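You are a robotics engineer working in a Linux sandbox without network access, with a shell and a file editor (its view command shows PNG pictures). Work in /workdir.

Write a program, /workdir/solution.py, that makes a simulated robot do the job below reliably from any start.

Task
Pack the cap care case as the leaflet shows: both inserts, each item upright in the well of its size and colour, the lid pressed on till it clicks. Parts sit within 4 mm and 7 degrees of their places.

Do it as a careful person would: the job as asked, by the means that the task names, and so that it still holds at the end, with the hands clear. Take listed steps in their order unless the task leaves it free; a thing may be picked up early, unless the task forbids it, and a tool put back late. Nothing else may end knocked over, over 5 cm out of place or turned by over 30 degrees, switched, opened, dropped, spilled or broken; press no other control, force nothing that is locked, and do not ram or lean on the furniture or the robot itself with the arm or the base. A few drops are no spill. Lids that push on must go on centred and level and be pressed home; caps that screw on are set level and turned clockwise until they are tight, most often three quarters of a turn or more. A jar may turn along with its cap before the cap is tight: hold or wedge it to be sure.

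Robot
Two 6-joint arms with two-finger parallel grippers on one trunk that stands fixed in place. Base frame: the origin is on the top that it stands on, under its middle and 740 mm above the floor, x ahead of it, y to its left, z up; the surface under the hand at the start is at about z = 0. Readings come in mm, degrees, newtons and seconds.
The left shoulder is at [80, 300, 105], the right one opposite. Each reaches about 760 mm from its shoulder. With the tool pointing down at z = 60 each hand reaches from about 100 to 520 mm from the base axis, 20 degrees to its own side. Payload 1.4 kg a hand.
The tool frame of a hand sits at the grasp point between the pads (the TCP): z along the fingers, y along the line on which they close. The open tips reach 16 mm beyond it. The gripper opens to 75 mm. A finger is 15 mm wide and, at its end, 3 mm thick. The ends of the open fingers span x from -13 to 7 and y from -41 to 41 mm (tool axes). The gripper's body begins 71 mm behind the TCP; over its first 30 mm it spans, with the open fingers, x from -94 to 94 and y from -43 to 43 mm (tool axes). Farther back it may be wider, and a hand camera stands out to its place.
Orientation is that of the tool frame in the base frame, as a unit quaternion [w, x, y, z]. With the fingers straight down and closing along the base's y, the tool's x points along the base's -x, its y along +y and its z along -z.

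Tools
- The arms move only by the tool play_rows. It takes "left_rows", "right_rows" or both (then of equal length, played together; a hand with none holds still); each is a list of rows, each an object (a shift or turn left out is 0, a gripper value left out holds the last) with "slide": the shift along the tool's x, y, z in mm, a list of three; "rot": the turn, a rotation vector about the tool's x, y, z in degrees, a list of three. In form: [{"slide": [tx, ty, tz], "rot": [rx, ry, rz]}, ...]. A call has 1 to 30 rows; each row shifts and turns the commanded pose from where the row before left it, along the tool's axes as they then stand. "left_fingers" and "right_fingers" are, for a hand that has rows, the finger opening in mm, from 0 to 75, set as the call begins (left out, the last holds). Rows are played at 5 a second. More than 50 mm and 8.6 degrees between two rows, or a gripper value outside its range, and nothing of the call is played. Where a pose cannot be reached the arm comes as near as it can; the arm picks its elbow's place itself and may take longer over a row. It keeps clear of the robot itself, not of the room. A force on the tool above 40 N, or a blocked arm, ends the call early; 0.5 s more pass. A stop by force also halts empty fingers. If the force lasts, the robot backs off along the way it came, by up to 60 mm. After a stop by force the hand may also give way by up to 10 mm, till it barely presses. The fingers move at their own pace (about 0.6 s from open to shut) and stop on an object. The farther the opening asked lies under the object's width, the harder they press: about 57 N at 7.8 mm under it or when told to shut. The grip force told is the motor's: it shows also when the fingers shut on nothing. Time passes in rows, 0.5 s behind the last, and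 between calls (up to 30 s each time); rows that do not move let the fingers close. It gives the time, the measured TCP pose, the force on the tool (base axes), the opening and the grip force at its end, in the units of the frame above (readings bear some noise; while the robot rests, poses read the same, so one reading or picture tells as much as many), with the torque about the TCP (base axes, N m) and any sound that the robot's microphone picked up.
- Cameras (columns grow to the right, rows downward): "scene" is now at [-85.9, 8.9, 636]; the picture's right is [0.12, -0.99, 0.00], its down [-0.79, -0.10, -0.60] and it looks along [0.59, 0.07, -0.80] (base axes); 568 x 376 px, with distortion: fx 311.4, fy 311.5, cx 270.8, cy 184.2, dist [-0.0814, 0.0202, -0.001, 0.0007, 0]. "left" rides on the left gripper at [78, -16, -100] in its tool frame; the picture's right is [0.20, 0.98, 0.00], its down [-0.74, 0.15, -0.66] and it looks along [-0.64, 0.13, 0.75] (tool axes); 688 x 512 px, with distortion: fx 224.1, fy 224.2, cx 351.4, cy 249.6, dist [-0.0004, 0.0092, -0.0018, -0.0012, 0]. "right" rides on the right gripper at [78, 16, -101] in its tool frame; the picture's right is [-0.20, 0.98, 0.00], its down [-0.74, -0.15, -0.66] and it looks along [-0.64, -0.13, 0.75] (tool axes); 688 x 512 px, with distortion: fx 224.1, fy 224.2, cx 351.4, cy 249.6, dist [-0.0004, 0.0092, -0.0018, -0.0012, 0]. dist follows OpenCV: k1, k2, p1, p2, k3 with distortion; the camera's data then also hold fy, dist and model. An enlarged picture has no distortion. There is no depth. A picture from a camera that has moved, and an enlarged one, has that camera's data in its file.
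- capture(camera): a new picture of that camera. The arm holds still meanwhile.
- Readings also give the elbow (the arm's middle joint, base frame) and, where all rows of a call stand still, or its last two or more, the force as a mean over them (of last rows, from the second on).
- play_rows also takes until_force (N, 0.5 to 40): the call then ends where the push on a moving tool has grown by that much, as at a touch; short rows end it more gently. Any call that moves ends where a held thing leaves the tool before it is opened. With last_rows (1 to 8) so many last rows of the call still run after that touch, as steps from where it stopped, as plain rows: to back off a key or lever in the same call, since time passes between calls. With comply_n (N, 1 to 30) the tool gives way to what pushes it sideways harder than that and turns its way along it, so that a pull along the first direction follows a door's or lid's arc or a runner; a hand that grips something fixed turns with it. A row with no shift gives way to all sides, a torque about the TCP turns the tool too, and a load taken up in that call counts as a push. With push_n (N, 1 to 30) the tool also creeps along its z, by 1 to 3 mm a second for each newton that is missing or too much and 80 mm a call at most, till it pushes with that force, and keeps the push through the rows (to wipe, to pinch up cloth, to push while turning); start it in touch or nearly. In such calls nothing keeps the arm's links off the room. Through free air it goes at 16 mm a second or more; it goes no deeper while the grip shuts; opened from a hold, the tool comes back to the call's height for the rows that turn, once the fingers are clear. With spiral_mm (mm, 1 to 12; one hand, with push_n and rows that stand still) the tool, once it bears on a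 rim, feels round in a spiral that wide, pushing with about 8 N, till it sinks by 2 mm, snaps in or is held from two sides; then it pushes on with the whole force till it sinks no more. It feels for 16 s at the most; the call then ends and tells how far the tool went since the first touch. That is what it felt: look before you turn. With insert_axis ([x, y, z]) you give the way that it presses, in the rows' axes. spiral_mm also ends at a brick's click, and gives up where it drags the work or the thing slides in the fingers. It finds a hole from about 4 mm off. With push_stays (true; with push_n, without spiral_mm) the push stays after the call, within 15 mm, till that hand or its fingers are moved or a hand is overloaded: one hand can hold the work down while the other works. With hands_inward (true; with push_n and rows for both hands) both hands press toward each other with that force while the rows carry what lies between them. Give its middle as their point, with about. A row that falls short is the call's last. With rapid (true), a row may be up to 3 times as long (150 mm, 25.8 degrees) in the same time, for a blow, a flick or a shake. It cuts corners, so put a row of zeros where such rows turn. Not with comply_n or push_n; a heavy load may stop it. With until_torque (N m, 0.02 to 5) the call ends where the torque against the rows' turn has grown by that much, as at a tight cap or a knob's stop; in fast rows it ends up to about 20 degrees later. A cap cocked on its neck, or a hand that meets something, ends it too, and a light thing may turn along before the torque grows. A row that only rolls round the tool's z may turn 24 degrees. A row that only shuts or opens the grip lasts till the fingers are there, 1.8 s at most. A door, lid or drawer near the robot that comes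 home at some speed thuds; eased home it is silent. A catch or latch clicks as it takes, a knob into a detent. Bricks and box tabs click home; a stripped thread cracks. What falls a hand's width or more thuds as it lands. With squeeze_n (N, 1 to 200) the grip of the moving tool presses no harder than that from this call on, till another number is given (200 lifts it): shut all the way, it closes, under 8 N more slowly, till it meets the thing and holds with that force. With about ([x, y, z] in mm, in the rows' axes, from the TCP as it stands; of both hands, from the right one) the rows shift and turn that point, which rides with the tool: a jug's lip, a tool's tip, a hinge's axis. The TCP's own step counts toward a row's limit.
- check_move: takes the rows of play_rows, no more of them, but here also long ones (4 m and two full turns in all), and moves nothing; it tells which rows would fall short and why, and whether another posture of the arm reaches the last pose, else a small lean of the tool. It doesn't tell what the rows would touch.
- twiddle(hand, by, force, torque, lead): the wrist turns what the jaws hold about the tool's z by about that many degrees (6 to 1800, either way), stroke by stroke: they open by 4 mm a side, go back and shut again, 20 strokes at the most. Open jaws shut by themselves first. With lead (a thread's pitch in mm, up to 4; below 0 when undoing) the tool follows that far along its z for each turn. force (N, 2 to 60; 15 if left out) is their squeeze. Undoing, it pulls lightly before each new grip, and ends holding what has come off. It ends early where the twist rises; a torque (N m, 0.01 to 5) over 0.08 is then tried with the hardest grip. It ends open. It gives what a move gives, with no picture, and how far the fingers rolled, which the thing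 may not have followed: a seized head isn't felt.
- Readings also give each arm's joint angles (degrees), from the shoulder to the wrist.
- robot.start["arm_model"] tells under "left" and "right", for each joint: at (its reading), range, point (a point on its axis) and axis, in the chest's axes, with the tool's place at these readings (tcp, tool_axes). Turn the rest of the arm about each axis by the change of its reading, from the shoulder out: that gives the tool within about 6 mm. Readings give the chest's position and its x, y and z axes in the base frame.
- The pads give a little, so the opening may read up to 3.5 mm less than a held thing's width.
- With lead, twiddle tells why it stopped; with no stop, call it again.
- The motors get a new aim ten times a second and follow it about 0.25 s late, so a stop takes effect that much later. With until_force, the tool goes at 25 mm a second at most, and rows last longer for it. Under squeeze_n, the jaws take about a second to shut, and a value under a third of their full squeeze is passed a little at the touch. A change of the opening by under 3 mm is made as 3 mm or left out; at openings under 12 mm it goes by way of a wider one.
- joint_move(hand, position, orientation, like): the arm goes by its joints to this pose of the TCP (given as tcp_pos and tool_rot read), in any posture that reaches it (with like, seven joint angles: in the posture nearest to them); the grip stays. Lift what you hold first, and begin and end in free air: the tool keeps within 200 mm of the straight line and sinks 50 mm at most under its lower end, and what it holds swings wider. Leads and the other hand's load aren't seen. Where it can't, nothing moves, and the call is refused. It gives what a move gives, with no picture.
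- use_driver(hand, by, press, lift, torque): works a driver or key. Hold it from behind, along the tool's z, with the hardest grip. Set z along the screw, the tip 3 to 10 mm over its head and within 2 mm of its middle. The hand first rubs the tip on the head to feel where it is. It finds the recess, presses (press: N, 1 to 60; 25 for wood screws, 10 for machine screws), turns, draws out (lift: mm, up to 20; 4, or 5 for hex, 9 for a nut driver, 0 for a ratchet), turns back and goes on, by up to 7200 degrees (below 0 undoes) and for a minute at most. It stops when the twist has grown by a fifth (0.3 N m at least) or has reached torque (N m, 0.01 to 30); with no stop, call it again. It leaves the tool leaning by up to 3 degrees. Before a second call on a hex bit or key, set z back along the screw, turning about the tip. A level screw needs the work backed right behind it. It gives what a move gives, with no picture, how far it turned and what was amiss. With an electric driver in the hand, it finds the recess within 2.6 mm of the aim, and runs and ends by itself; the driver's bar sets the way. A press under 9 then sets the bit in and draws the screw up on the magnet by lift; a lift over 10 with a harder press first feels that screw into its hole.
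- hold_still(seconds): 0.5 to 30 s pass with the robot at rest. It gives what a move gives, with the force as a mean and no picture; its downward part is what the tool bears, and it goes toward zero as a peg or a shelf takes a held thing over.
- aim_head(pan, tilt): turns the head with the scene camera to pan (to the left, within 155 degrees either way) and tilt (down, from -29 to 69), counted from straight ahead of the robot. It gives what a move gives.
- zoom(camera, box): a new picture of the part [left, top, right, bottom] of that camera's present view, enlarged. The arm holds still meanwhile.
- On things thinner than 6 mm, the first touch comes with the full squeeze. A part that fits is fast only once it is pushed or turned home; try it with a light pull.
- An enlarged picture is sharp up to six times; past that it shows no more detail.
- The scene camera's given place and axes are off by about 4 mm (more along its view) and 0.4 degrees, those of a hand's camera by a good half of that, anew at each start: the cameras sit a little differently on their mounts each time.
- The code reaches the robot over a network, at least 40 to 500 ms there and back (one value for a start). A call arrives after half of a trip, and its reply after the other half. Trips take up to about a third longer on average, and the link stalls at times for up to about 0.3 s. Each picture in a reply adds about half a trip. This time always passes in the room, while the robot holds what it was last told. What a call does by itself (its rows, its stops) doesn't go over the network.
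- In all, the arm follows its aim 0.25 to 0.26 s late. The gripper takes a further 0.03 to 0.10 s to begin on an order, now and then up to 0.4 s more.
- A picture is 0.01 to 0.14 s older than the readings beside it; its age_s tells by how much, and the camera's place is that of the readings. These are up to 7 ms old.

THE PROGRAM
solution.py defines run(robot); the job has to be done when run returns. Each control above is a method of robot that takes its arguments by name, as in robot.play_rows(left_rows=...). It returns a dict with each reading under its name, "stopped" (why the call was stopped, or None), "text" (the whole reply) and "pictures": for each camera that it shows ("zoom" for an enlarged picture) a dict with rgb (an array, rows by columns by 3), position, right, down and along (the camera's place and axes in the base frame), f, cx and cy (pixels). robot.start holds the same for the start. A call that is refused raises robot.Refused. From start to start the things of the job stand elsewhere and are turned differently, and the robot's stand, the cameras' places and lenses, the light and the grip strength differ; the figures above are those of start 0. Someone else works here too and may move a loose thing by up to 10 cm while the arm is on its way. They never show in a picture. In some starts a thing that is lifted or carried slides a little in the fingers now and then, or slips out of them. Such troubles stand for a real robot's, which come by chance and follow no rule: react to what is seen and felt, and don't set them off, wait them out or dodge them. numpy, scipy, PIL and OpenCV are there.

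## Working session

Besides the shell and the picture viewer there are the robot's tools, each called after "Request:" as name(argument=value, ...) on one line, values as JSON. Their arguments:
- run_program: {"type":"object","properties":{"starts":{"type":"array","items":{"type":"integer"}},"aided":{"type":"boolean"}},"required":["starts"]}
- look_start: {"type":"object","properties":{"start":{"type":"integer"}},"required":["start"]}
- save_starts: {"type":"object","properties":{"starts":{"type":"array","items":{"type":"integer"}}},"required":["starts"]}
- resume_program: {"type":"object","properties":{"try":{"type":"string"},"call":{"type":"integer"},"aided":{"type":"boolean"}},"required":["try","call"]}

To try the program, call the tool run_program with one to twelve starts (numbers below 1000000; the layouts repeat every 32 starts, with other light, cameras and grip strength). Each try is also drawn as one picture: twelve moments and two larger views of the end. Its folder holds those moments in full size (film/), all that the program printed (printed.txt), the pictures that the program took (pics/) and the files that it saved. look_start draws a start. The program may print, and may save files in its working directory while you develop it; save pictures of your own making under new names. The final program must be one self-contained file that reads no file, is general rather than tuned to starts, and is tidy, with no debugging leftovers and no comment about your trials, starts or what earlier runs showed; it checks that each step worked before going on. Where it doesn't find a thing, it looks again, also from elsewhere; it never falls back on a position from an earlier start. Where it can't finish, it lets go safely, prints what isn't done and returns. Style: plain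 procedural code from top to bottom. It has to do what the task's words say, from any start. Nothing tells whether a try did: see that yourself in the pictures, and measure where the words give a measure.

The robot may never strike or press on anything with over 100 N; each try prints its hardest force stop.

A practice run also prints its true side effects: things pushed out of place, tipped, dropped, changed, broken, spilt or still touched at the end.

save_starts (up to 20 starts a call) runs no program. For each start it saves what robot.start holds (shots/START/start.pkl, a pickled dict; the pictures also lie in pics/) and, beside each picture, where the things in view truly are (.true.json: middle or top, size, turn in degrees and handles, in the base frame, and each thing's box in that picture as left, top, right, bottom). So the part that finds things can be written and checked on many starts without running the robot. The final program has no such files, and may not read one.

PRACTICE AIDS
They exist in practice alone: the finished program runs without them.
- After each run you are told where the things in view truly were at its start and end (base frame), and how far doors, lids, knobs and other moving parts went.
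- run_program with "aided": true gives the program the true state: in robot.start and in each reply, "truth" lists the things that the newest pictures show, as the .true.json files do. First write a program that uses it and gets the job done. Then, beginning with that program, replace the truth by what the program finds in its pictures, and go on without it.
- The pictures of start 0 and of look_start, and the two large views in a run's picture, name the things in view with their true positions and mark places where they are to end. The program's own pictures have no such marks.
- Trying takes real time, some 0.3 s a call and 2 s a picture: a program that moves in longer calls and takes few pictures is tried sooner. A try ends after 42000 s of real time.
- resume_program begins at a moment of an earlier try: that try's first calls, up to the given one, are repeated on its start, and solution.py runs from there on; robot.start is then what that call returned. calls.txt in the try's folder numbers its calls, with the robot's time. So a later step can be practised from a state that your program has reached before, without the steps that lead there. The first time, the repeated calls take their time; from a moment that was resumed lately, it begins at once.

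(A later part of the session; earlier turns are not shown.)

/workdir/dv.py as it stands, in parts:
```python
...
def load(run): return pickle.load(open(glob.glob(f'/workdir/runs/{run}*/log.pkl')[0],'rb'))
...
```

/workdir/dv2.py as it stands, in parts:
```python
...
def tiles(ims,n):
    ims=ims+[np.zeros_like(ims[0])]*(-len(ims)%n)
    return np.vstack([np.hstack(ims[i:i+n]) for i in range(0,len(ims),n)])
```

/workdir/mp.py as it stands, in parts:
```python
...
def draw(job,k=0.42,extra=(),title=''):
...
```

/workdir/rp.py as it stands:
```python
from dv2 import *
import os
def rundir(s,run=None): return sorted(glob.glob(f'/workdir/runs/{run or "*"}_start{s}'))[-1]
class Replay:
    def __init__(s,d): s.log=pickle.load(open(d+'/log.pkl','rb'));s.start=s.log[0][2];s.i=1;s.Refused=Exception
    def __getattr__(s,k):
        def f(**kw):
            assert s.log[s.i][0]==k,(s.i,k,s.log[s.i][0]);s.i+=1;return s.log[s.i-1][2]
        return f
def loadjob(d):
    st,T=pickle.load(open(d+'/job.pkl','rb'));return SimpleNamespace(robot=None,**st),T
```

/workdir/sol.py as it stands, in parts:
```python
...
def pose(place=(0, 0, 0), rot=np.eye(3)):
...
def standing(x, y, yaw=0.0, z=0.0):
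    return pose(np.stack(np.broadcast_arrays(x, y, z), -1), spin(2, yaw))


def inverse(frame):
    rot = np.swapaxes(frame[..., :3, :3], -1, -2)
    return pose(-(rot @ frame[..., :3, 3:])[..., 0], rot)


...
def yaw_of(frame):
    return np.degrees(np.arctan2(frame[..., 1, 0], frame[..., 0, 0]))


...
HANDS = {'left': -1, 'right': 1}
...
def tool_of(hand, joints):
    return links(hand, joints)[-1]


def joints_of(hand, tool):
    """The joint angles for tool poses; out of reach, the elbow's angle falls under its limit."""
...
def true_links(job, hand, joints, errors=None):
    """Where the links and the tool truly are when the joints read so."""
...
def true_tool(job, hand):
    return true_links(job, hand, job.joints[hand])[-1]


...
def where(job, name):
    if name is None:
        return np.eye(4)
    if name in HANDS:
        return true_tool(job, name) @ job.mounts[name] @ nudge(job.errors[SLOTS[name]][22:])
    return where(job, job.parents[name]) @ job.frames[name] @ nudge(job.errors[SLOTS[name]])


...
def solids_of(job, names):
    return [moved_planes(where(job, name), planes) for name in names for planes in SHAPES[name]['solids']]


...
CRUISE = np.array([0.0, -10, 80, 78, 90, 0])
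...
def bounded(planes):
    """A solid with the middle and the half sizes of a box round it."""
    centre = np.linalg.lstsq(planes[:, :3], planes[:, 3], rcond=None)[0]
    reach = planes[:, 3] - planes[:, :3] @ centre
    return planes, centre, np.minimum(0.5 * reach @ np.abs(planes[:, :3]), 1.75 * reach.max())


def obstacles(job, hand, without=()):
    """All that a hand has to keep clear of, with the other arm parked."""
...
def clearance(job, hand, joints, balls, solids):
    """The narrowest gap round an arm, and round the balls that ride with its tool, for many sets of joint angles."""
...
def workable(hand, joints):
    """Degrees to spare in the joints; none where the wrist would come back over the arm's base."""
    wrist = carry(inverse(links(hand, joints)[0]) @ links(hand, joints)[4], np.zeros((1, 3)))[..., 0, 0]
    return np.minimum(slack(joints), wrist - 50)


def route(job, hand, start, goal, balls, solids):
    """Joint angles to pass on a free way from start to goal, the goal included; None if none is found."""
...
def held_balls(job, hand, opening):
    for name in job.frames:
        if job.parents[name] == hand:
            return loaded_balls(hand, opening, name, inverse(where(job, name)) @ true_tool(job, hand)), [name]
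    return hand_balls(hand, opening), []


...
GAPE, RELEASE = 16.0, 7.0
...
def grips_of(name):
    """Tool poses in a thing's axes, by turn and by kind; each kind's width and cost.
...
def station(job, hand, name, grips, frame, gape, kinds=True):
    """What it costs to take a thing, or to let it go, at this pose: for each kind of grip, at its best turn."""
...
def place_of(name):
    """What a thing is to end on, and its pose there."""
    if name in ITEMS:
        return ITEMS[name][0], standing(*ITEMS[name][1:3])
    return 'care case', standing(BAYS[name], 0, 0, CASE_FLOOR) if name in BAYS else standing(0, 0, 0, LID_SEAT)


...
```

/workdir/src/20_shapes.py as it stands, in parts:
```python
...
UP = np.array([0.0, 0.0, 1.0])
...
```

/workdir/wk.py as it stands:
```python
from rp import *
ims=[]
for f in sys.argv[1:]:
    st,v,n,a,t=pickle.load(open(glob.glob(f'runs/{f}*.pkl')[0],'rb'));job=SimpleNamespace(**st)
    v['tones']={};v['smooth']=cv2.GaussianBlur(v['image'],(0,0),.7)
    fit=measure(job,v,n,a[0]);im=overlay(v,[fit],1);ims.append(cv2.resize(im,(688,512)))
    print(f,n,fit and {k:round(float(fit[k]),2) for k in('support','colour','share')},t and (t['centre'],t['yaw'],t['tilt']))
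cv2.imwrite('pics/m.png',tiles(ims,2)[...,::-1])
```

Request:
run_program(starts=[82,64,69,76,70,71], aided=true)

```text
start 82: the program ran to its end; ended at 89 s after 45 calls; force stops 0; side effects: none; picture: runs/034_start82/film.png
truly, at the start (base frame, mm): care case middle [320.0, 135.0, 16.0], turned -94.0 degrees; grey insert middle [602.0, -175.0, 21.0], turned 87.0 degrees; wash bottle middle [261.0, 398.0, 39.0], turned 36.0 degrees; rinse bottle middle [386.0, 344.0, 39.0], turned -85.0 degrees; proofer bottle middle [257.0, 499.0, 39.0], turned 124.0 degrees; wax jar middle [483.0, 107.0, 22.0], turned 69.0 degrees; paste jar middle [79.0, 465.0, 22.0], turned 114.0 degrees; balm jar middle [177.0, 532.0, 22.0], turned 128.0 degrees; green insert middle [510.0, -350.0, 21.0], turned -90.0 degrees; red fabric pen middle [296.0, -115.0, 44.0], turned -78.0 degrees; black fabric pen middle [305.0, -159.0, 44.0], turned -78.0 degrees; purple fabric pen middle [314.0, -203.0, 44.0], turned -78.0 degrees; teal fabric pen middle [324.0, -247.0, 44.0], turned -78.0 degrees; suede eraser middle [406.0, -78.0, 22.0], turned 85.0 degrees; sweatband tape middle [133.0, -96.0, 21.0], turned -59.0 degrees; felt brush middle [424.0, -203.0, 22.0], turned -27.0 degrees
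truly, at the end (base frame, mm): care case middle [320.0, 135.0, 16.0], turned -94.0 degrees; grey insert middle [602.0, -175.0, 21.0], turned 87.0 degrees; wash bottle middle [261.0, 398.0, 39.0], turned 36.0 degrees; rinse bottle middle [386.0, 344.0, 39.0], turned -85.0 degrees; proofer bottle middle [257.0, 499.0, 39.0], turned 124.0 degrees; wax jar middle [483.0, 107.0, 22.0], turned 69.0 degrees; green insert middle [510.0, -350.0, 21.0], turned -90.0 degrees; red fabric pen middle [296.0, -115.0, 44.0], turned -78.0 degrees; black fabric pen middle [305.0, -159.0, 44.0], turned -78.0 degrees; purple fabric pen middle [314.0, -203.0, 44.0], turned -78.0 degrees; teal fabric pen middle [324.0, -247.0, 44.0], turned -78.0 degrees; suede eraser middle [406.0, -78.0, 22.0], turned 85.0 degrees; sweatband tape middle [133.0, -96.0, 21.0], turned -59.0 degrees; felt brush middle [424.0, -203.0, 22.0], turned -27.0 degrees; stain soap middle [310.0, -325.0, 22.0], turned 177.0 degrees; lint refill middle [134.0, -248.0, 30.0], turned 106.0 degrees
missing []

start 64: the program ran to its end; ended at 179 s after 78 calls; force stops 0; side effects: none; picture: runs/034_start64/film.png
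truly, at the start (base frame, mm): care case middle [349.0, 182.0, 16.0], turned -91.0 degrees; grey insert middle [533.0, -165.0, 21.0], turned -93.0 degrees; wash bottle middle [171.0, 244.0, 39.0], turned 99.0 degrees; rinse bottle middle [493.0, 334.0, 39.0], turned -136.0 degrees; proofer bottle middle [239.0, 504.0, 39.0], turned -73.0 degrees; wax jar middle [324.0, 600.0, 22.0], turned 83.0 degrees; balm jar middle [329.0, 396.0, 22.0], turned 19.0 degrees; green insert middle [548.0, -349.0, 21.0], turned -90.0 degrees; red fabric pen middle [342.0, -100.0, 44.0], turned -79.0 degrees; black fabric pen middle [351.0, -144.0, 44.0], turned -79.0 degrees; purple fabric pen middle [360.0, -188.0, 44.0], turned -79.0 degrees; teal fabric pen middle [369.0, -232.0, 44.0], turned -79.0 degrees; suede eraser middle [154.0, 67.0, 22.0], turned -112.0 degrees; sweatband tape middle [150.0, -108.0, 21.0], turned 87.0 degrees; felt brush middle [188.0, -297.0, 22.0], turned 178.0 degrees; stain soap middle [142.0, -205.0, 22.0], turned 37.0 degrees
truly, at the end (base frame, mm): care case middle [349.0, 182.0, 16.0], turned -91.0 degrees; grey insert middle [533.0, -165.0, 21.0], turned -93.0 degrees; wash bottle middle [171.0, 244.0, 39.0], turned 99.0 degrees; rinse bottle middle [493.0, 334.0, 39.0], turned -136.0 degrees; proofer bottle middle [239.0, 504.0, 39.0], turned -73.0 degrees; wax jar middle [324.0, 600.0, 22.0], turned 83.0 degrees; paste jar middle [186.0, 387.0, 22.0], turned 6.0 degrees; balm jar middle [329.0, 396.0, 22.0], turned 19.0 degrees; green insert middle [548.0, -349.0, 21.0], turned -90.0 degrees; red fabric pen middle [342.0, -100.0, 44.0], turned -79.0 degrees; black fabric pen middle [351.0, -144.0, 44.0], turned -79.0 degrees; purple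 fabric pen middle [360.0, -188.0, 44.0], turned -79.0 degrees; teal fabric pen middle [369.0, -232.0, 44.0], turned -79.0 degrees; suede eraser middle [154.0, 67.0, 22.0], turned -112.0 degrees; sweatband tape middle [150.0, -108.0, 21.0], turned 87.0 degrees; lint refill middle [244.0, -123.0, 30.0], turned -5.0 degrees
missing []
click True

start 69: the program ran to its end; ended at 241 s after 109 calls; force stops 0; side effects: none; picture: runs/034_start69/film.png
truly, at the start (base frame, mm): care case middle [328.0, 34.0, 16.0], turned -97.0 degrees; grey insert middle [596.0, -262.0, 21.0], turned -93.0 degrees; wash bottle middle [215.0, 326.0, 39.0], turned -62.0 degrees; rinse bottle middle [374.0, 276.0, 39.0], turned 28.0 degrees; proofer bottle middle [137.0, 233.0, 39.0], turned -68.0 degrees; wax jar middle [170.0, -25.0, 22.0], turned 106.0 degrees; paste jar middle [339.0, 529.0, 22.0], turned -23.0 degrees; balm jar middle [461.0, 250.0, 22.0], turned -93.0 degrees; green insert middle [593.0, -441.0, 21.0], turned -89.0 degrees; red fabric pen middle [319.0, -182.0, 44.0], turned -83.0 degrees; black fabric pen middle [324.0, -227.0, 44.0], turned -83.0 degrees; purple fabric pen middle [330.0, -271.0, 44.0], turned -83.0 degrees; teal fabric pen middle [335.0, -316.0, 44.0], turned -83.0 degrees; suede eraser middle [449.0, -312.0, 22.0], turned -74.0 degrees; sweatband tape middle [361.0, -409.0, 21.0], turned -37.0 degrees; felt brush middle [452.0, -190.0, 22.0], turned -101.0 degrees
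truly, at the end (base frame, mm): care case middle [328.0, 34.0, 16.0], turned -97.0 degrees; grey insert middle [596.0, -262.0, 21.0], turned -93.0 degrees; wash bottle middle [215.0, 326.0, 39.0], turned -62.0 degrees; rinse bottle middle [374.0, 276.0, 39.0], turned 28.0 degrees; proofer bottle middle [137.0, 233.0, 39.0], turned -68.0 degrees; wax jar middle [170.0, -25.0, 22.0], turned 106.0 degrees; paste jar middle [339.0, 529.0, 22.0], turned -23.0 degrees; balm jar middle [461.0, 250.0, 22.0], turned -93.0 degrees; green insert middle [593.0, -441.0, 21.0], turned -89.0 degrees; red fabric pen middle [319.0, -182.0, 44.0], turned -83.0 degrees; black fabric pen middle [324.0, -227.0, 44.0], turned -83.0 degrees; purple fabric pen middle [330.0, -271.0, 44.0], turned -83.0 degrees; teal fabric pen middle [335.0, -316.0, 44.0], turned -83.0 degrees; suede eraser middle [449.0, -312.0, 22.0], turned -74.0 degrees; sweatband tape middle [361.0, -409.0, 21.0], turned -37.0 degrees; felt brush middle [452.0, -190.0, 22.0], turned -101.0 degrees
missing []
click True

start 76: the program ran to its end; ended at 471 s after 259 calls; force stops 0; side effects: none; picture: runs/034_start76/film.png
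truly, at the start (base frame, mm): care case middle [307.0, -255.0, 16.0], turned 93.0 degrees; grey insert middle [514.0, -582.0, 21.0], turned -88.0 degrees; wash bottle middle [287.0, -47.0, 39.0], turned -46.0 degrees; rinse bottle middle [100.0, -95.0, 39.0], turned 26.0 degrees; proofer bottle middle [374.0, 61.0, 39.0], turned 169.0 degrees; wax jar middle [268.0, 44.0, 22.0], turned 29.0 degrees; paste jar middle [109.0, -12.0, 22.0], turned 172.0 degrees; balm jar middle [219.0, 209.0, 22.0], turned -166.0 degrees; green insert middle [509.0, -756.0, 21.0], turned -90.0 degrees; red fabric pen middle [365.0, -518.0, 44.0], turned -87.0 degrees; black fabric pen middle [367.0, -563.0, 44.0], turned -87.0 degrees; purple fabric pen middle [369.0, -608.0, 44.0], turned -87.0 degrees; teal fabric pen middle [372.0, -653.0, 44.0], turned -87.0 degrees; suede eraser middle [195.0, -681.0, 22.0], turned 140.0 degrees; sweatband tape middle [137.0, -446.0, 21.0], turned -33.0 degrees; felt brush middle [284.0, -513.0, 22.0], turned 147.0 degrees
truly, at the end (base frame, mm): care case middle [307.0, -255.0, 16.0], turned 93.0 degrees; grey insert middle [514.0, -582.0, 21.0], turned -88.0 degrees; wash bottle middle [287.0, -47.0, 39.0], turned -46.0 degrees; rinse bottle middle [100.0, -95.0, 39.0], turned 26.0 degrees; proofer bottle middle [374.0, 61.0, 39.0], turned 169.0 degrees; wax jar middle [268.0, 44.0, 22.0], turned 29.0 degrees; paste jar middle [109.0, -12.0, 22.0], turned 172.0 degrees; balm jar middle [219.0, 209.0, 22.0], turned -166.0 degrees; green insert middle [509.0, -756.0, 21.0], turned -90.0 degrees; red fabric pen middle [365.0, -518.0, 44.0], turned -87.0 degrees; black fabric pen middle [367.0, -563.0, 44.0], turned -87.0 degrees; purple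 fabric pen middle [369.0, -608.0, 44.0], turned -87.0 degrees; teal fabric pen middle [372.0, -653.0, 44.0], turned -87.0 degrees; felt brush middle [284.0, -513.0, 22.0], turned 147.0 degrees; stain soap middle [449.0, -468.0, 22.0], turned 93.0 degrees; lint refill middle [328.0, -718.0, 30.0], turned 172.0 degrees
missing []

start 70: the program ran to its end; ended at 192 s after 106 calls; force stops 0; side effects: none; picture: runs/034_start70/film.png
truly, at the start (base frame, mm): care case middle [342.0, 121.0, 16.0], turned -89.0 degrees; grey insert middle [557.0, -151.0, 21.0], turned -94.0 degrees; wash bottle middle [373.0, 320.0, 39.0], turned 90.0 degrees; rinse bottle middle [395.0, 438.0, 39.0], turned -6.0 degrees; proofer bottle middle [173.0, 470.0, 39.0], turned -75.0 degrees; wax jar middle [308.0, 343.0, 22.0], turned -71.0 degrees; paste jar middle [353.0, 597.0, 22.0], turned -105.0 degrees; balm jar middle [232.0, 329.0, 22.0], turned -120.0 degrees; green insert middle [507.0, -338.0, 21.0], turned -90.0 degrees; red fabric pen middle [372.0, -92.0, 44.0], turned -77.0 degrees; black fabric pen middle [382.0, -135.0, 44.0], turned -77.0 degrees; purple fabric pen middle [393.0, -179.0, 44.0], turned -77.0 degrees; teal fabric pen middle [403.0, -223.0, 44.0], turned -77.0 degrees; suede eraser middle [157.0, -10.0, 22.0], turned 34.0 degrees; sweatband tape middle [164.0, 77.0, 21.0], turned 118.0 degrees; felt brush middle [287.0, -367.0, 22.0], turned -178.0 degrees
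truly, at the end (base frame, mm): care case middle [342.0, 121.0, 16.0], turned -89.0 degrees; grey insert middle [557.0, -151.0, 21.0], turned -94.0 degrees; wash bottle middle [373.0, 320.0, 39.0], turned 90.0 degrees; rinse bottle middle [395.0, 438.0, 39.0], turned -6.0 degrees; proofer bottle middle [173.0, 470.0, 39.0], turned -75.0 degrees; wax jar middle [308.0, 343.0, 22.0], turned -71.0 degrees; paste jar middle [353.0, 597.0, 22.0], turned -105.0 degrees; balm jar middle [232.0, 329.0, 22.0], turned -120.0 degrees; green insert middle [507.0, -338.0, 21.0], turned -90.0 degrees; red fabric pen middle [372.0, -92.0, 44.0], turned -77.0 degrees; black fabric pen middle [382.0, -135.0, 44.0], turned -77.0 degrees; purple fabric pen middle [393.0, -179.0, 44.0], turned -77.0 degrees; teal fabric pen middle [403.0, -223.0, 44.0], turned -77.0 degrees; suede eraser middle [157.0, -10.0, 22.0], turned 34.0 degrees; sweatband tape middle [164.0, 77.0, 21.0], turned 118.0 degrees; felt brush middle [287.0, -367.0, 22.0], turned -178.0 degrees
missing []
click True

start 71: the program ran to its end; ended at 277 s after 117 calls; force stops 0; side effects: none; picture: runs/034_start71/film.png
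truly, at the start (base frame, mm): care case middle [235.0, 140.0, 16.0], turned -90.0 degrees; grey insert middle [410.0, -175.0, 21.0], turned -90.0 degrees; wash bottle middle [372.0, 223.0, 39.0], turned -163.0 degrees; rinse bottle middle [338.0, 352.0, 39.0], turned 157.0 degrees; proofer bottle middle [122.0, 505.0, 39.0], turned 160.0 degrees; wax jar middle [231.0, 365.0, 22.0], turned -122.0 degrees; paste jar middle [385.0, 286.0, 22.0], turned 120.0 degrees; balm jar middle [236.0, 517.0, 22.0], turned -163.0 degrees; green insert middle [428.0, -350.0, 21.0], turned -93.0 degrees; red fabric pen middle [267.0, -117.0, 44.0], turned -94.0 degrees; black fabric pen middle [264.0, -162.0, 44.0], turned -94.0 degrees; purple fabric pen middle [261.0, -207.0, 44.0], turned -94.0 degrees; teal fabric pen middle [259.0, -252.0, 44.0], turned -94.0 degrees; suede eraser middle [390.0, -18.0, 22.0], turned -47.0 degrees; sweatband tape middle [-9.0, -231.0, 21.0], turned 159.0 degrees; felt brush middle [133.0, -77.0, 22.0], turned 78.0 degrees
truly, at the end (base frame, mm): care case middle [234.0, 140.0, 16.0], turned -90.0 degrees; grey insert middle [410.0, -175.0, 21.0], turned -90.0 degrees; wash bottle middle [372.0, 223.0, 39.0], turned -163.0 degrees; rinse bottle middle [338.0, 352.0, 39.0], turned 157.0 degrees; proofer bottle middle [122.0, 505.0, 39.0], turned 160.0 degrees; wax jar middle [231.0, 365.0, 22.0], turned -122.0 degrees; paste jar middle [385.0, 286.0, 22.0], turned 120.0 degrees; balm jar middle [236.0, 517.0, 22.0], turned -163.0 degrees; green insert middle [428.0, -350.0, 21.0], turned -93.0 degrees; red fabric pen middle [267.0, -117.0, 44.0], turned -94.0 degrees; black fabric pen middle [264.0, -162.0, 44.0], turned -94.0 degrees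; purple fabric pen middle [261.0, -207.0, 44.0], turned -94.0 degrees; teal fabric pen middle [259.0, -252.0, 44.0], turned -94.0 degrees; suede eraser middle [390.0, -18.0, 22.0], turned -47.0 degrees; sweatband tape middle [-9.0, -231.0, 21.0], turned 159.0 degrees; felt brush middle [133.0, -77.0, 22.0], turned 78.0 degrees
missing []
click True
```

```bash
cd /workdir && cat > ns.sh <<'E'
#!/bin/bash
# ns.sh run [starts]: short notes
r=$1;shift
for d in $( [ $# = 0 ] && ls -d runs/${r}_start* || for s in "$@"; do echo runs/${r}_start$s; done); do echo "== $d"; grep -vE '  check |glide|doubt|snap$|  press|\] take |\] put ' $d/notes.txt | sed -E 's/\.0([],) ])/\1/g; s/ +/ /g; s/None//g' | cut -c1-${W:-150}; done
E
chmod +x ns.sh; ./ns.sh 034 82 64 69 70 71; ./ns.sh 034 76 | head -24; grep -h -B1 -A2 'press.*snap' runs/034_start*/notes.txt | grep press
```

```text
== runs/034_start82
[45] NO PLAN case lid  [552.1 635.5 -0.1]
[45] NOT PACKED case lid 
== runs/034_start64
[33] PLAN case lid left 77 tilt 8 lean 24 w 24 cost 5.3  [150. 700. -0.] 2s  [546.6 553.4 -0.2]
[44] CHECK FAILED left case lid 0.26/0.5 0.34/0.5 0.40/0.5 [0. 0. 0. 0. 0. 0.] cam 0.0
[44] TAKE FAILED 23.8  [-1.7 -0.1 -2.3 -0.2 0. -0.2]
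[44] PLAN case lid left held tilt 8 lean 24 w 25 cost 0.2  [110. 660. -0.] 1s  [532.6 547.3 31.1]
[48] PUT FAILED  [113.5 679.2 44.9]
[48] PLAN case lid left held tilt 8 lean 5 w 25 cost 0.9 care case [ 0. 0. 19.] 5s  [113.5 679.2 44.9]
[51] PUT FAILED  [357.7 186.7 50.2]
[51] PLAN case lid left held tilt 8 lean 1 w 24 cost 1.2 care case [ 0. 0. 19.] 0s  [357.7 186.7 50.2]
[62] PACKED case lid 
== runs/034_start69
[33] PLAN case lid left 7 tilt 24 lean 0 w 24 cost 0.7 care case [ 0. -0. 19.] 4s  [548.2 443.5 -0.1]
[45] TRAVEL FAILED left [ 43.2 15.1 82.2 63.9 71.4 -54. ] [-17.5 41.3 52.2 61.1 82.2 -23.4]
[45] PUT FAILED  [542.3 442.1 14.8]
[45] PLAN case lid left held tilt 24 lean -0 w 25 cost 0  [170. 660. 0.] 20s  [542.3 442.1 14.8]
[63] PLAN case lid left 6 tilt 16 lean 0 w 24 cost 0.4 care case [ 0. 0. 19.] 1s  [169.6 661.2 -0. ]
[90] PACKED case lid 
== runs/034_start70
[33] PLAN case lid left 69 tilt 38 lean -24 w 24 cost 6.1  [ 90. 720. 0.] 6s  [558.2 622.5 -0.1]
[45] TAKE FAILED 24.7  [-2.4 -9. -3.3 -9.7 0.5 7.4]
[45] PLAN case lid left held tilt 37 lean -12 w 26 cost 0  [110. 740. -0.] 1s  [560.9 619. 23.9]
[63] PLAN case lid left 6 tilt 16 lean 0 w 24 cost 0.4 care case [-0. -0. 19.] 3s  [107.6 740.7 0. ]
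[72] CHECK FAILED left case lid 0.48/0.6 0.48/0.6 0.49/0.6 [0. 0. 0. 0. 0. 0.] cam 0.0
[72] TAKE FAILED 23.8  [ 1.3 -1.9 -0.4 0.1 -0.2 -0.1]
[72] PLAN case lid left held tilt 16 lean -0 w 25 cost 0.3 care case [ 0. -0. 19.] 3s  [106.1 734.9 13.7]
[88] PACKED case lid 
== runs/034_start71
[33] PLAN case lid left 7 tilt 24 lean 0 w 24 cost 0.5  [ 50. 740. 0.] 79s  [459.7 569.3 -0.1]
[63] PLAN case lid left 6 tilt 16 lean 0 w 24 cost 0.3 care case [ 0. 0. 19.] 5s  [ 48.1 742.1 0. ]
[72] TAKE FAILED 23.3  [-6.8 1.2 -7.8 4.9 0.2 -1.6]
[72] PLAN case lid left held tilt 16 lean -5 w 24 cost 1 care case [ 0. 0. 19.] 21s  [ 42.1 734.5 11. ]
[91] PUT FAILED  [234.8 135.4 27.2]
[91] PLAN case lid left held tilt 19 lean -4 w 24 cost 0.9 care case [ 0. 0. 19.] 0s  [234.8 135.4 27.2]
[102] PACKED case lid 
== runs/034_start76
[34] PLAN case lid left 43 tilt 24 lean -16 w 24 cost 4.5  [570. 280. 0.] 5s  [571.8 147.7 -0.3]
[43] FORGET case lid 
[45] TAKE FAILED 40  
[48] PLAN case lid left 41 tilt 8 lean -16 w 24 cost 2.9  [370. 460. -0.] 5s  [571.5 147.4 0. ]
[58] TAKE FAILED 24.4  [ 0.4 -4.9 -5.4 -5.6 0.3 1.2]
[58] PLAN case lid left held tilt 8 lean -10 w 25 cost 0  [370. 460. -0.] 1s  [579.6 145.8 25.4]
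[74] PLAN case lid left 11 tilt 50 lean 0 w 24 cost 5.8 care case [-0. -0. 19.] 1s  [370.1 459.9 -0. ]
[124] PUT FAILED  [ 306. -255.5 32.9]
[124] PLAN case lid left held tilt 50 lean 0 w 25 cost 2  [570. 320. -0.] 54s  [ 306. -255.5 32.9]
[140] PLAN case lid left 7 tilt 24 lean 0 w 24 cost 0.3  [530. 200. 0.] 11s  [571.7 319.6 -0. ]
[161] PLAN case lid left 6 tilt 16 lean 0 w 24 cost 0.2  [490. 320. 0.] 12s  [530.6 198.8 -0.1]
[185] PLAN case lid left 6 tilt 16 lean 0 w 24 cost 0.1  [450. 320. 0.] 6s  [490. 320.1 -0. ]
[209] PLAN case lid left 5 tilt 8 lean 0 w 24 cost 0  [410. 400. -0.] 5s  [449.5 320.4 0. ]
[235] PLAN case lid left 5 tilt 8 lean 0 w 24 cost 0  [410. 400. -0.] 3s  [408.1 398.9 0. ]
[259] NOT PACKED case lid 
[72]   press [351.4 179.3 129.8] [-1.9, 0.0, 18.2] snap
[73]   press [351.2 179.4 129.6] [-1.7, 1.3, 20.7] 
[74]   press [351.1 179.4 129.3] [-2.7, 0.6, 22.7] 
[102]   press [327.8  31.8 127.3] [-1.6, 1.7, 17.0] snap
[103]   press [327.5  31.7 126.9] [-2.6, 2.7, 18.9] 
[104]   press [327.6  31.9 126.7] [-3.7, 3.4, 20.3] 
[99]   press [343.5 120.5 129.6] [-0.7, 0.1, 19.2] snap
[100]   press [343.3 120.6 129.3] [-2.3, 2.4, 22.3] 
[101]   press [343.  120.1 129.2] [-4.4, 2.4, 23.5] 
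[111]   press [237.3 138.5 129.9] [-1.9, 2.6, 20.7] snap
[112]   press [236.9 138.7 127.8] [-2.1, 2.8, 22.5] 
[113]   press [236.9 139.2 126.5] [-3.1, 1.7, 26.6] 
```

```bash
cd /workdir && ls runs/034_start*/weak* | tr '\n' ' '; python3 wk.py 034_start64/weak44 034_start70/weak72 034_start76/weak43 034_start71/weak72; sed -n '/^\[74\]/,/^\[124\]/p' runs/034_start76/notes.txt | grep -E 'glide to|scene case' | cut -c1-150 | head -40
```

```text
runs/034_start64/weak44_case.pkl runs/034_start64/weak46_case.pkl runs/034_start69/weak45_case.pkl runs/034_start70/weak72_case.pkl runs/034_start71/weak45_case.pkl runs/034_start71/weak72_case.pkl runs/034_start71/weak79_case.pkl runs/034_start71/weak81_case.pkl runs/034_start71/weak83_case.pkl runs/034_start71/weak85_case.pkl runs/034_start76/weak175_case.pkl runs/034_start76/weak179_case.pkl runs/034_start76/weak195_case.pkl runs/034_start76/weak199_case.pkl runs/034_start76/weak203_case.pkl 034_start64/weak44 case lid {'support': 0.4, 'colour': 0.45, 'share': 0.5} None
034_start70/weak72 case lid {'support': 0.63, 'colour': 0.26, 'share': 0.55} None
[88]   glide to 18 [ 2.2  3.  42.5  0.3 -0.1  0. ] -> [-0.2 -2.6 11.8 -0.4  0.9 -0.3] [2.5, -3.0, -1.1]
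[90]   glide to 18 [-0.1  0.1 10.  -0.2  0.8 -0.2] -> [-2.5 -3.7 20.5 -0.4  0.2 -0.3] [1.9, -3.2, -1.6]
[92]   glide to 18 [-1.3 -1.7 19.4 -0.2  0.1 -0.2] -> [ 0.1 -0.7 24.  -0.  -0.5  0.1] [4.3, -8.4, 0.3]
[94]   glide to 18 [ 1.8  0.2 22.  -0.3 -0.5  1.3] -> [-1.  -2.6 17.8 -0.5  0.1  0.1] [1.0, -3.4, -0.7]
[96]   glide to 18 [-0.  -1.7 17.  -0.3 -0.   0.2] -> [-1.3 -1.1 16.8 -0.2  0.1  0.2] [-5.9, 8.9, -5.9]
[98]   glide to 6 [ 0.1 -0.4 16.6  0.   0.   0.2] -> [ 0.9 -1.3 13.1  0.1 -0.  -0. ] [0.8, -0.3, -1.7]
[99]   glide to 20 [ 0.9 -1.3 13.1  0.1 -0.  -0. ] -> [-0.2  0.4 16.9  0.1  0.1  0. ] [-0.2, -1.0, -1.9]
[103]   glide to 18 [ 1.1  1.  16.3  0.3 -0.1  0. ] -> [-1.3 -1.4 15.  -0.3  0.2 -0.4] [-3.1, 5.8, -4.5]
[105]   glide to 6 [-0.5  0.2 15.1 -0.1  0.1 -0.3] -> [ 0.5 -0.4 14.6  0.1 -0.6 -0.2] [4.1, -6.4, 2.3]
[106]   glide to 20 [ 0.5 -0.4 14.6  0.1 -0.6 -0.2] -> [-1.7 -0.6 14.5 -0.4  0.8  0.1] [0.4, -0.2, -2.5]
[110]   glide to 18 [-1.   1.4 13.8 -0.2  0.6  0.2] -> [-1.  -0.8 13.5 -0.2  0.3  0. ] [2.7, -3.7, -0.9]
[112]   glide to 18 [-0.8  1.5 12.5 -0.   0.2  0.2] -> [-1.7 -2.3 20.6 -0.2  0.2 -0.1] [4.7, -9.2, -0.1]
[114]   glide to 18 [-1.5  0.4 19.3 -0.   0.3  0.2] -> [-1.  -1.5 16.7 -0.2  0.1  0. ] [-1.7, 2.4, -4.4]
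[116]   glide to 6 [ 0.  -0.4 16.2  0.   0.1  0.1] -> [ 1.1 -2.6 12.9  0.  -0.6 -0.1] [-0.5, 0.7, -2.2]
[117]   glide to 20 [ 1.1 -2.6 12.9  0.  -0.6 -0.1] -> [ 0.1 -1.5 20.7 -0.2  0.2 -0. ] [1.3, -0.6, -1.3]
[121]   glide to 18 [ 1.5 -0.6 20.  -0.2  0.   0. ] -> [-0.3 -1.7 14.6 -0.3  0.2 -0.2] [0.8, -2.7, -2.4]
[123]   glide to 6 [ 0.5 -0.6 13.9 -0.1  0.2 -0. ] -> [ 0.3 -1.2 13.8 -0.  -0.5 -0.2] [-0.3, -0.6, -2.1]
[124]   glide to 20 [ 0.3 -1.2 13.8 -0.  -0.5 -0.2] -> [-0.2  0.2 14.1 -0.2  0.1 -0.1] [1.5, -2.3, -2.1]Traceback (most recent call last):
  File "/workdir/wk.py", line 4, in <module>
    st,v,n,a,t=pickle.load(open(glob.glob(f'runs/{f}*.pkl')[0],'rb'));job=SimpleNamespace(**st)
                                ~~~~~~~~~~~~~~~~~~~~~~~~~~~^^^
IndexError: list index out of range
```

View /workdir/pics/m.png

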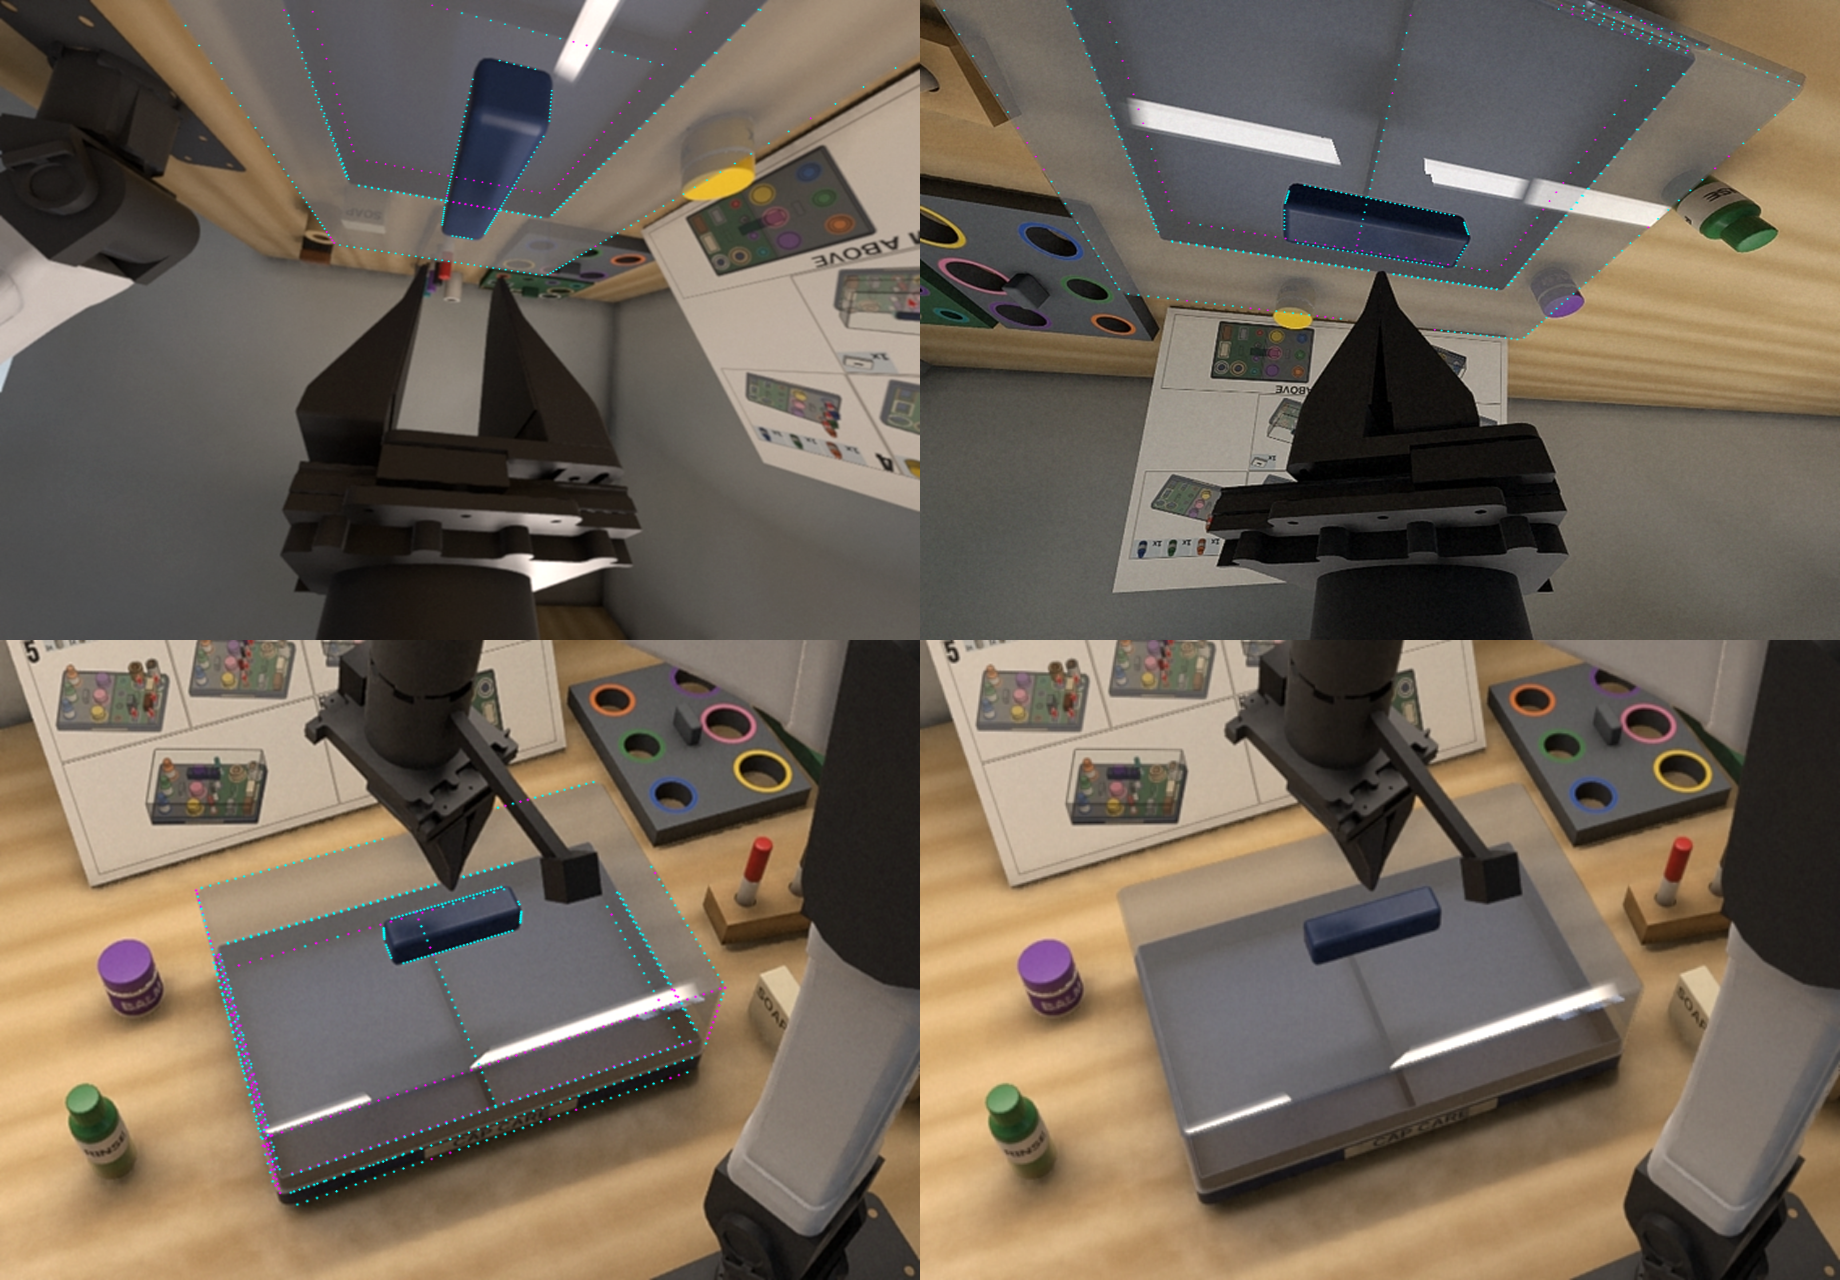

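```bash
cd /workdir && cat > h12.py <<'E'
from rp import *
np.set_printoptions(precision=1,suppress=True,linewidth=170)
st,v,n,a,t=pickle.load(open('runs/034_start69/weak45_case.pkl','rb'));job=SimpleNamespace(**st)
goal=np.array([43.2,15.1,82.2,63.9,71.4,-54.])
balls,held=held_balls(job,'left',24);sol=obstacles(job,'left',held)
e=np.array([job.joints['left'],goal]);print(e,clearance(job,'left',e,balls,sol),workable('left',e))
t=time.time();print(route(job,'left',e[0],e[1],balls,sol),time.time()-t)
line=np.linspace(e[0],e[1],12);print(clearance(job,'left',line,balls,sol))
job2,T=loadjob('runs/034_start76');g=grips_of(n);p,l=place_of(n)
for f in (standing(530,200,yaw_of(where(job2,n))),where(job2,n)):
  takes=[station(job2,h,n,g,f,GAPE) for h in HANDS];puts=[station(job2,h,n,g,where(job2,p)@l,RELEASE) for h in HANDS]
  print([(a.costs+b.costs+g.costs).min() for a,b in zip(takes,puts)],[a.costs.min() for a in takes+puts])
import mp;cv2.imwrite('pics/m.png',tiles([mp.draw(job),mp.draw(job2)],2)[...,::-1])
E
OMP_NUM_THREADS=1 python3 h12.py
```

```text
[[-17.5  41.3  52.2  61.1  82.2 -23.4]
 [ 43.2  15.1  82.2  63.9  71.4 -54. ]] [11.6 20. ] [26.9 24.1]
None 19.39327597618103
[ 11.6  11.3  -5.3 -12.7  -5.3  -5.6  -5.9 -10.3   4.3   6.1  18.5  20. ]
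[np.float64(6.148487088347439), np.float64(1001.2681206422851)] [np.float64(0.05985098049368319), np.float64(1000.0), np.float64(4.13499516723225), np.float64(1.2607737035096032)]
[np.float64(5.789113197745667), np.float64(1001.2681206422851)] [np.float64(0.0010568060236209795), np.float64(1000.0), np.float64(4.13499516723225), np.float64(1.2607737035096032)]
```

```bash
cd /workdir && cat > h12.py <<'E'
from rp import *
np.set_printoptions(precision=1,suppress=True,linewidth=170)
st,v,n,a,t=pickle.load(open('runs/034_start69/weak45_case.pkl','rb'));job=SimpleNamespace(**st)
goal=np.array([43.2,15.1,82.2,63.9,71.4,-54.]);hand='left'
balls,held=held_balls(job,'left',24);sol=obstacles(job,'left',held)
e=np.array([job.joints['left'],goal]);grip=inverse(where(job,n))@true_tool(job,hand)
def who(q):
    out={}
    for o in set(job.frames)-{n}: out[o[:8]]=clearance(job,hand,q[None],balls,[bounded(p) for p in solids_of(job,[o])])[0]
    base=clearance(job,hand,q[None],balls,[])[0];out['self']=base-.01;out['all']=clearance(job,hand,q[None],balls,sol)[0]+.01
    k=min(out,key=out.get);return k,round(float(out[k]),1)
for end in e:
    tool=tool_of(hand,end)
    for q in list(joints_of(hand,pose(np.outer((20,40,70,100),UP))@tool))+list(np.linspace(end,np.r_[end[0],CRUISE[1:5],end[5]],5)[1:]):
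        print(q,who(q),round(float(workable(hand,q)),1),(true_links(job,hand,q)[-1]@inverse(grip))[:3,3])
print(where(job,'leaflet')[:3,3])
E
OMP_NUM_THREADS=1 python3 h12.py
```

```text
[-17.5  43.   44.5  67.   82.2 -23.4] ('self', 31.7) 20.5 [542.9 442.7  35.3]
[-17.5  46.5  33.4  74.6  82.2 -23.4] ('all', 32.4) 9.4 [543.4 442.9  55.6]
[ -17.5   53.4 -107.6   87.4   82.2  -23.4] ('self', 40.0) -131.6 [317.5 373.9 573.6]
[ -17.5   50.9 -122.4   89.9   82.2  -23.4] ('self', 40.0) -146.4 [232.8 347.6 567.3]
[-17.5  28.4  59.2  65.3  84.1 -23.4] ('paste ja', 33.3) 22.7 [497.4 437.6  75.6]
[-17.5  15.6  66.1  69.5  86.1 -23.4] ('self', 40.0) 18.5 [443.7 430.  124.2]
[-17.5   2.8  73.1  73.8  88.  -23.4] ('self', 40.0) 14.2 [384.1 420.5 159.6]
[-17.5 -10.   80.   78.   90.  -23.4] ('self', 35.9) 10.0 [321.4 410.  181. ]
[ 43.2  15.8  76.7  68.7  71.4 -54. ] ('wax jar', 29.8) 19.3 [327.7  33.1  72.9]
[ 43.2  17.   70.4  73.8  71.4 -54. ] ('self', 40.0) 14.2 [327.9  32.9  93. ]
[ 43.2  20.   59.2  82.1  71.4 -54. ] ('self', 40.0) 5.9 [328.3  32.4 123.3]
[ 43.2  25.3  43.5  92.4  71.4 -54. ] ('self', 40.0) -4.4 [328.7  31.9 153.7]
[ 43.2   8.8  81.7  67.4  76.1 -54. ] ('wax jar', 34.8) 20.6 [331.8  57.9  90.1]
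[ 43.2   2.5  81.1  71.   80.7 -54. ] ('self', 40.0) 17.0 [332.8  85.5 126.1]
[ 43.2  -3.7  80.5  74.5  85.3 -54. ] ('self', 40.0) 13.5 [330.4 116.2 160.4]
[ 43.2 -10.   80.   78.   90.  -54. ] ('self', 40.0) 10.0 [324.7 149.7 192.4]
[576.1 -50.2   0. ]
```

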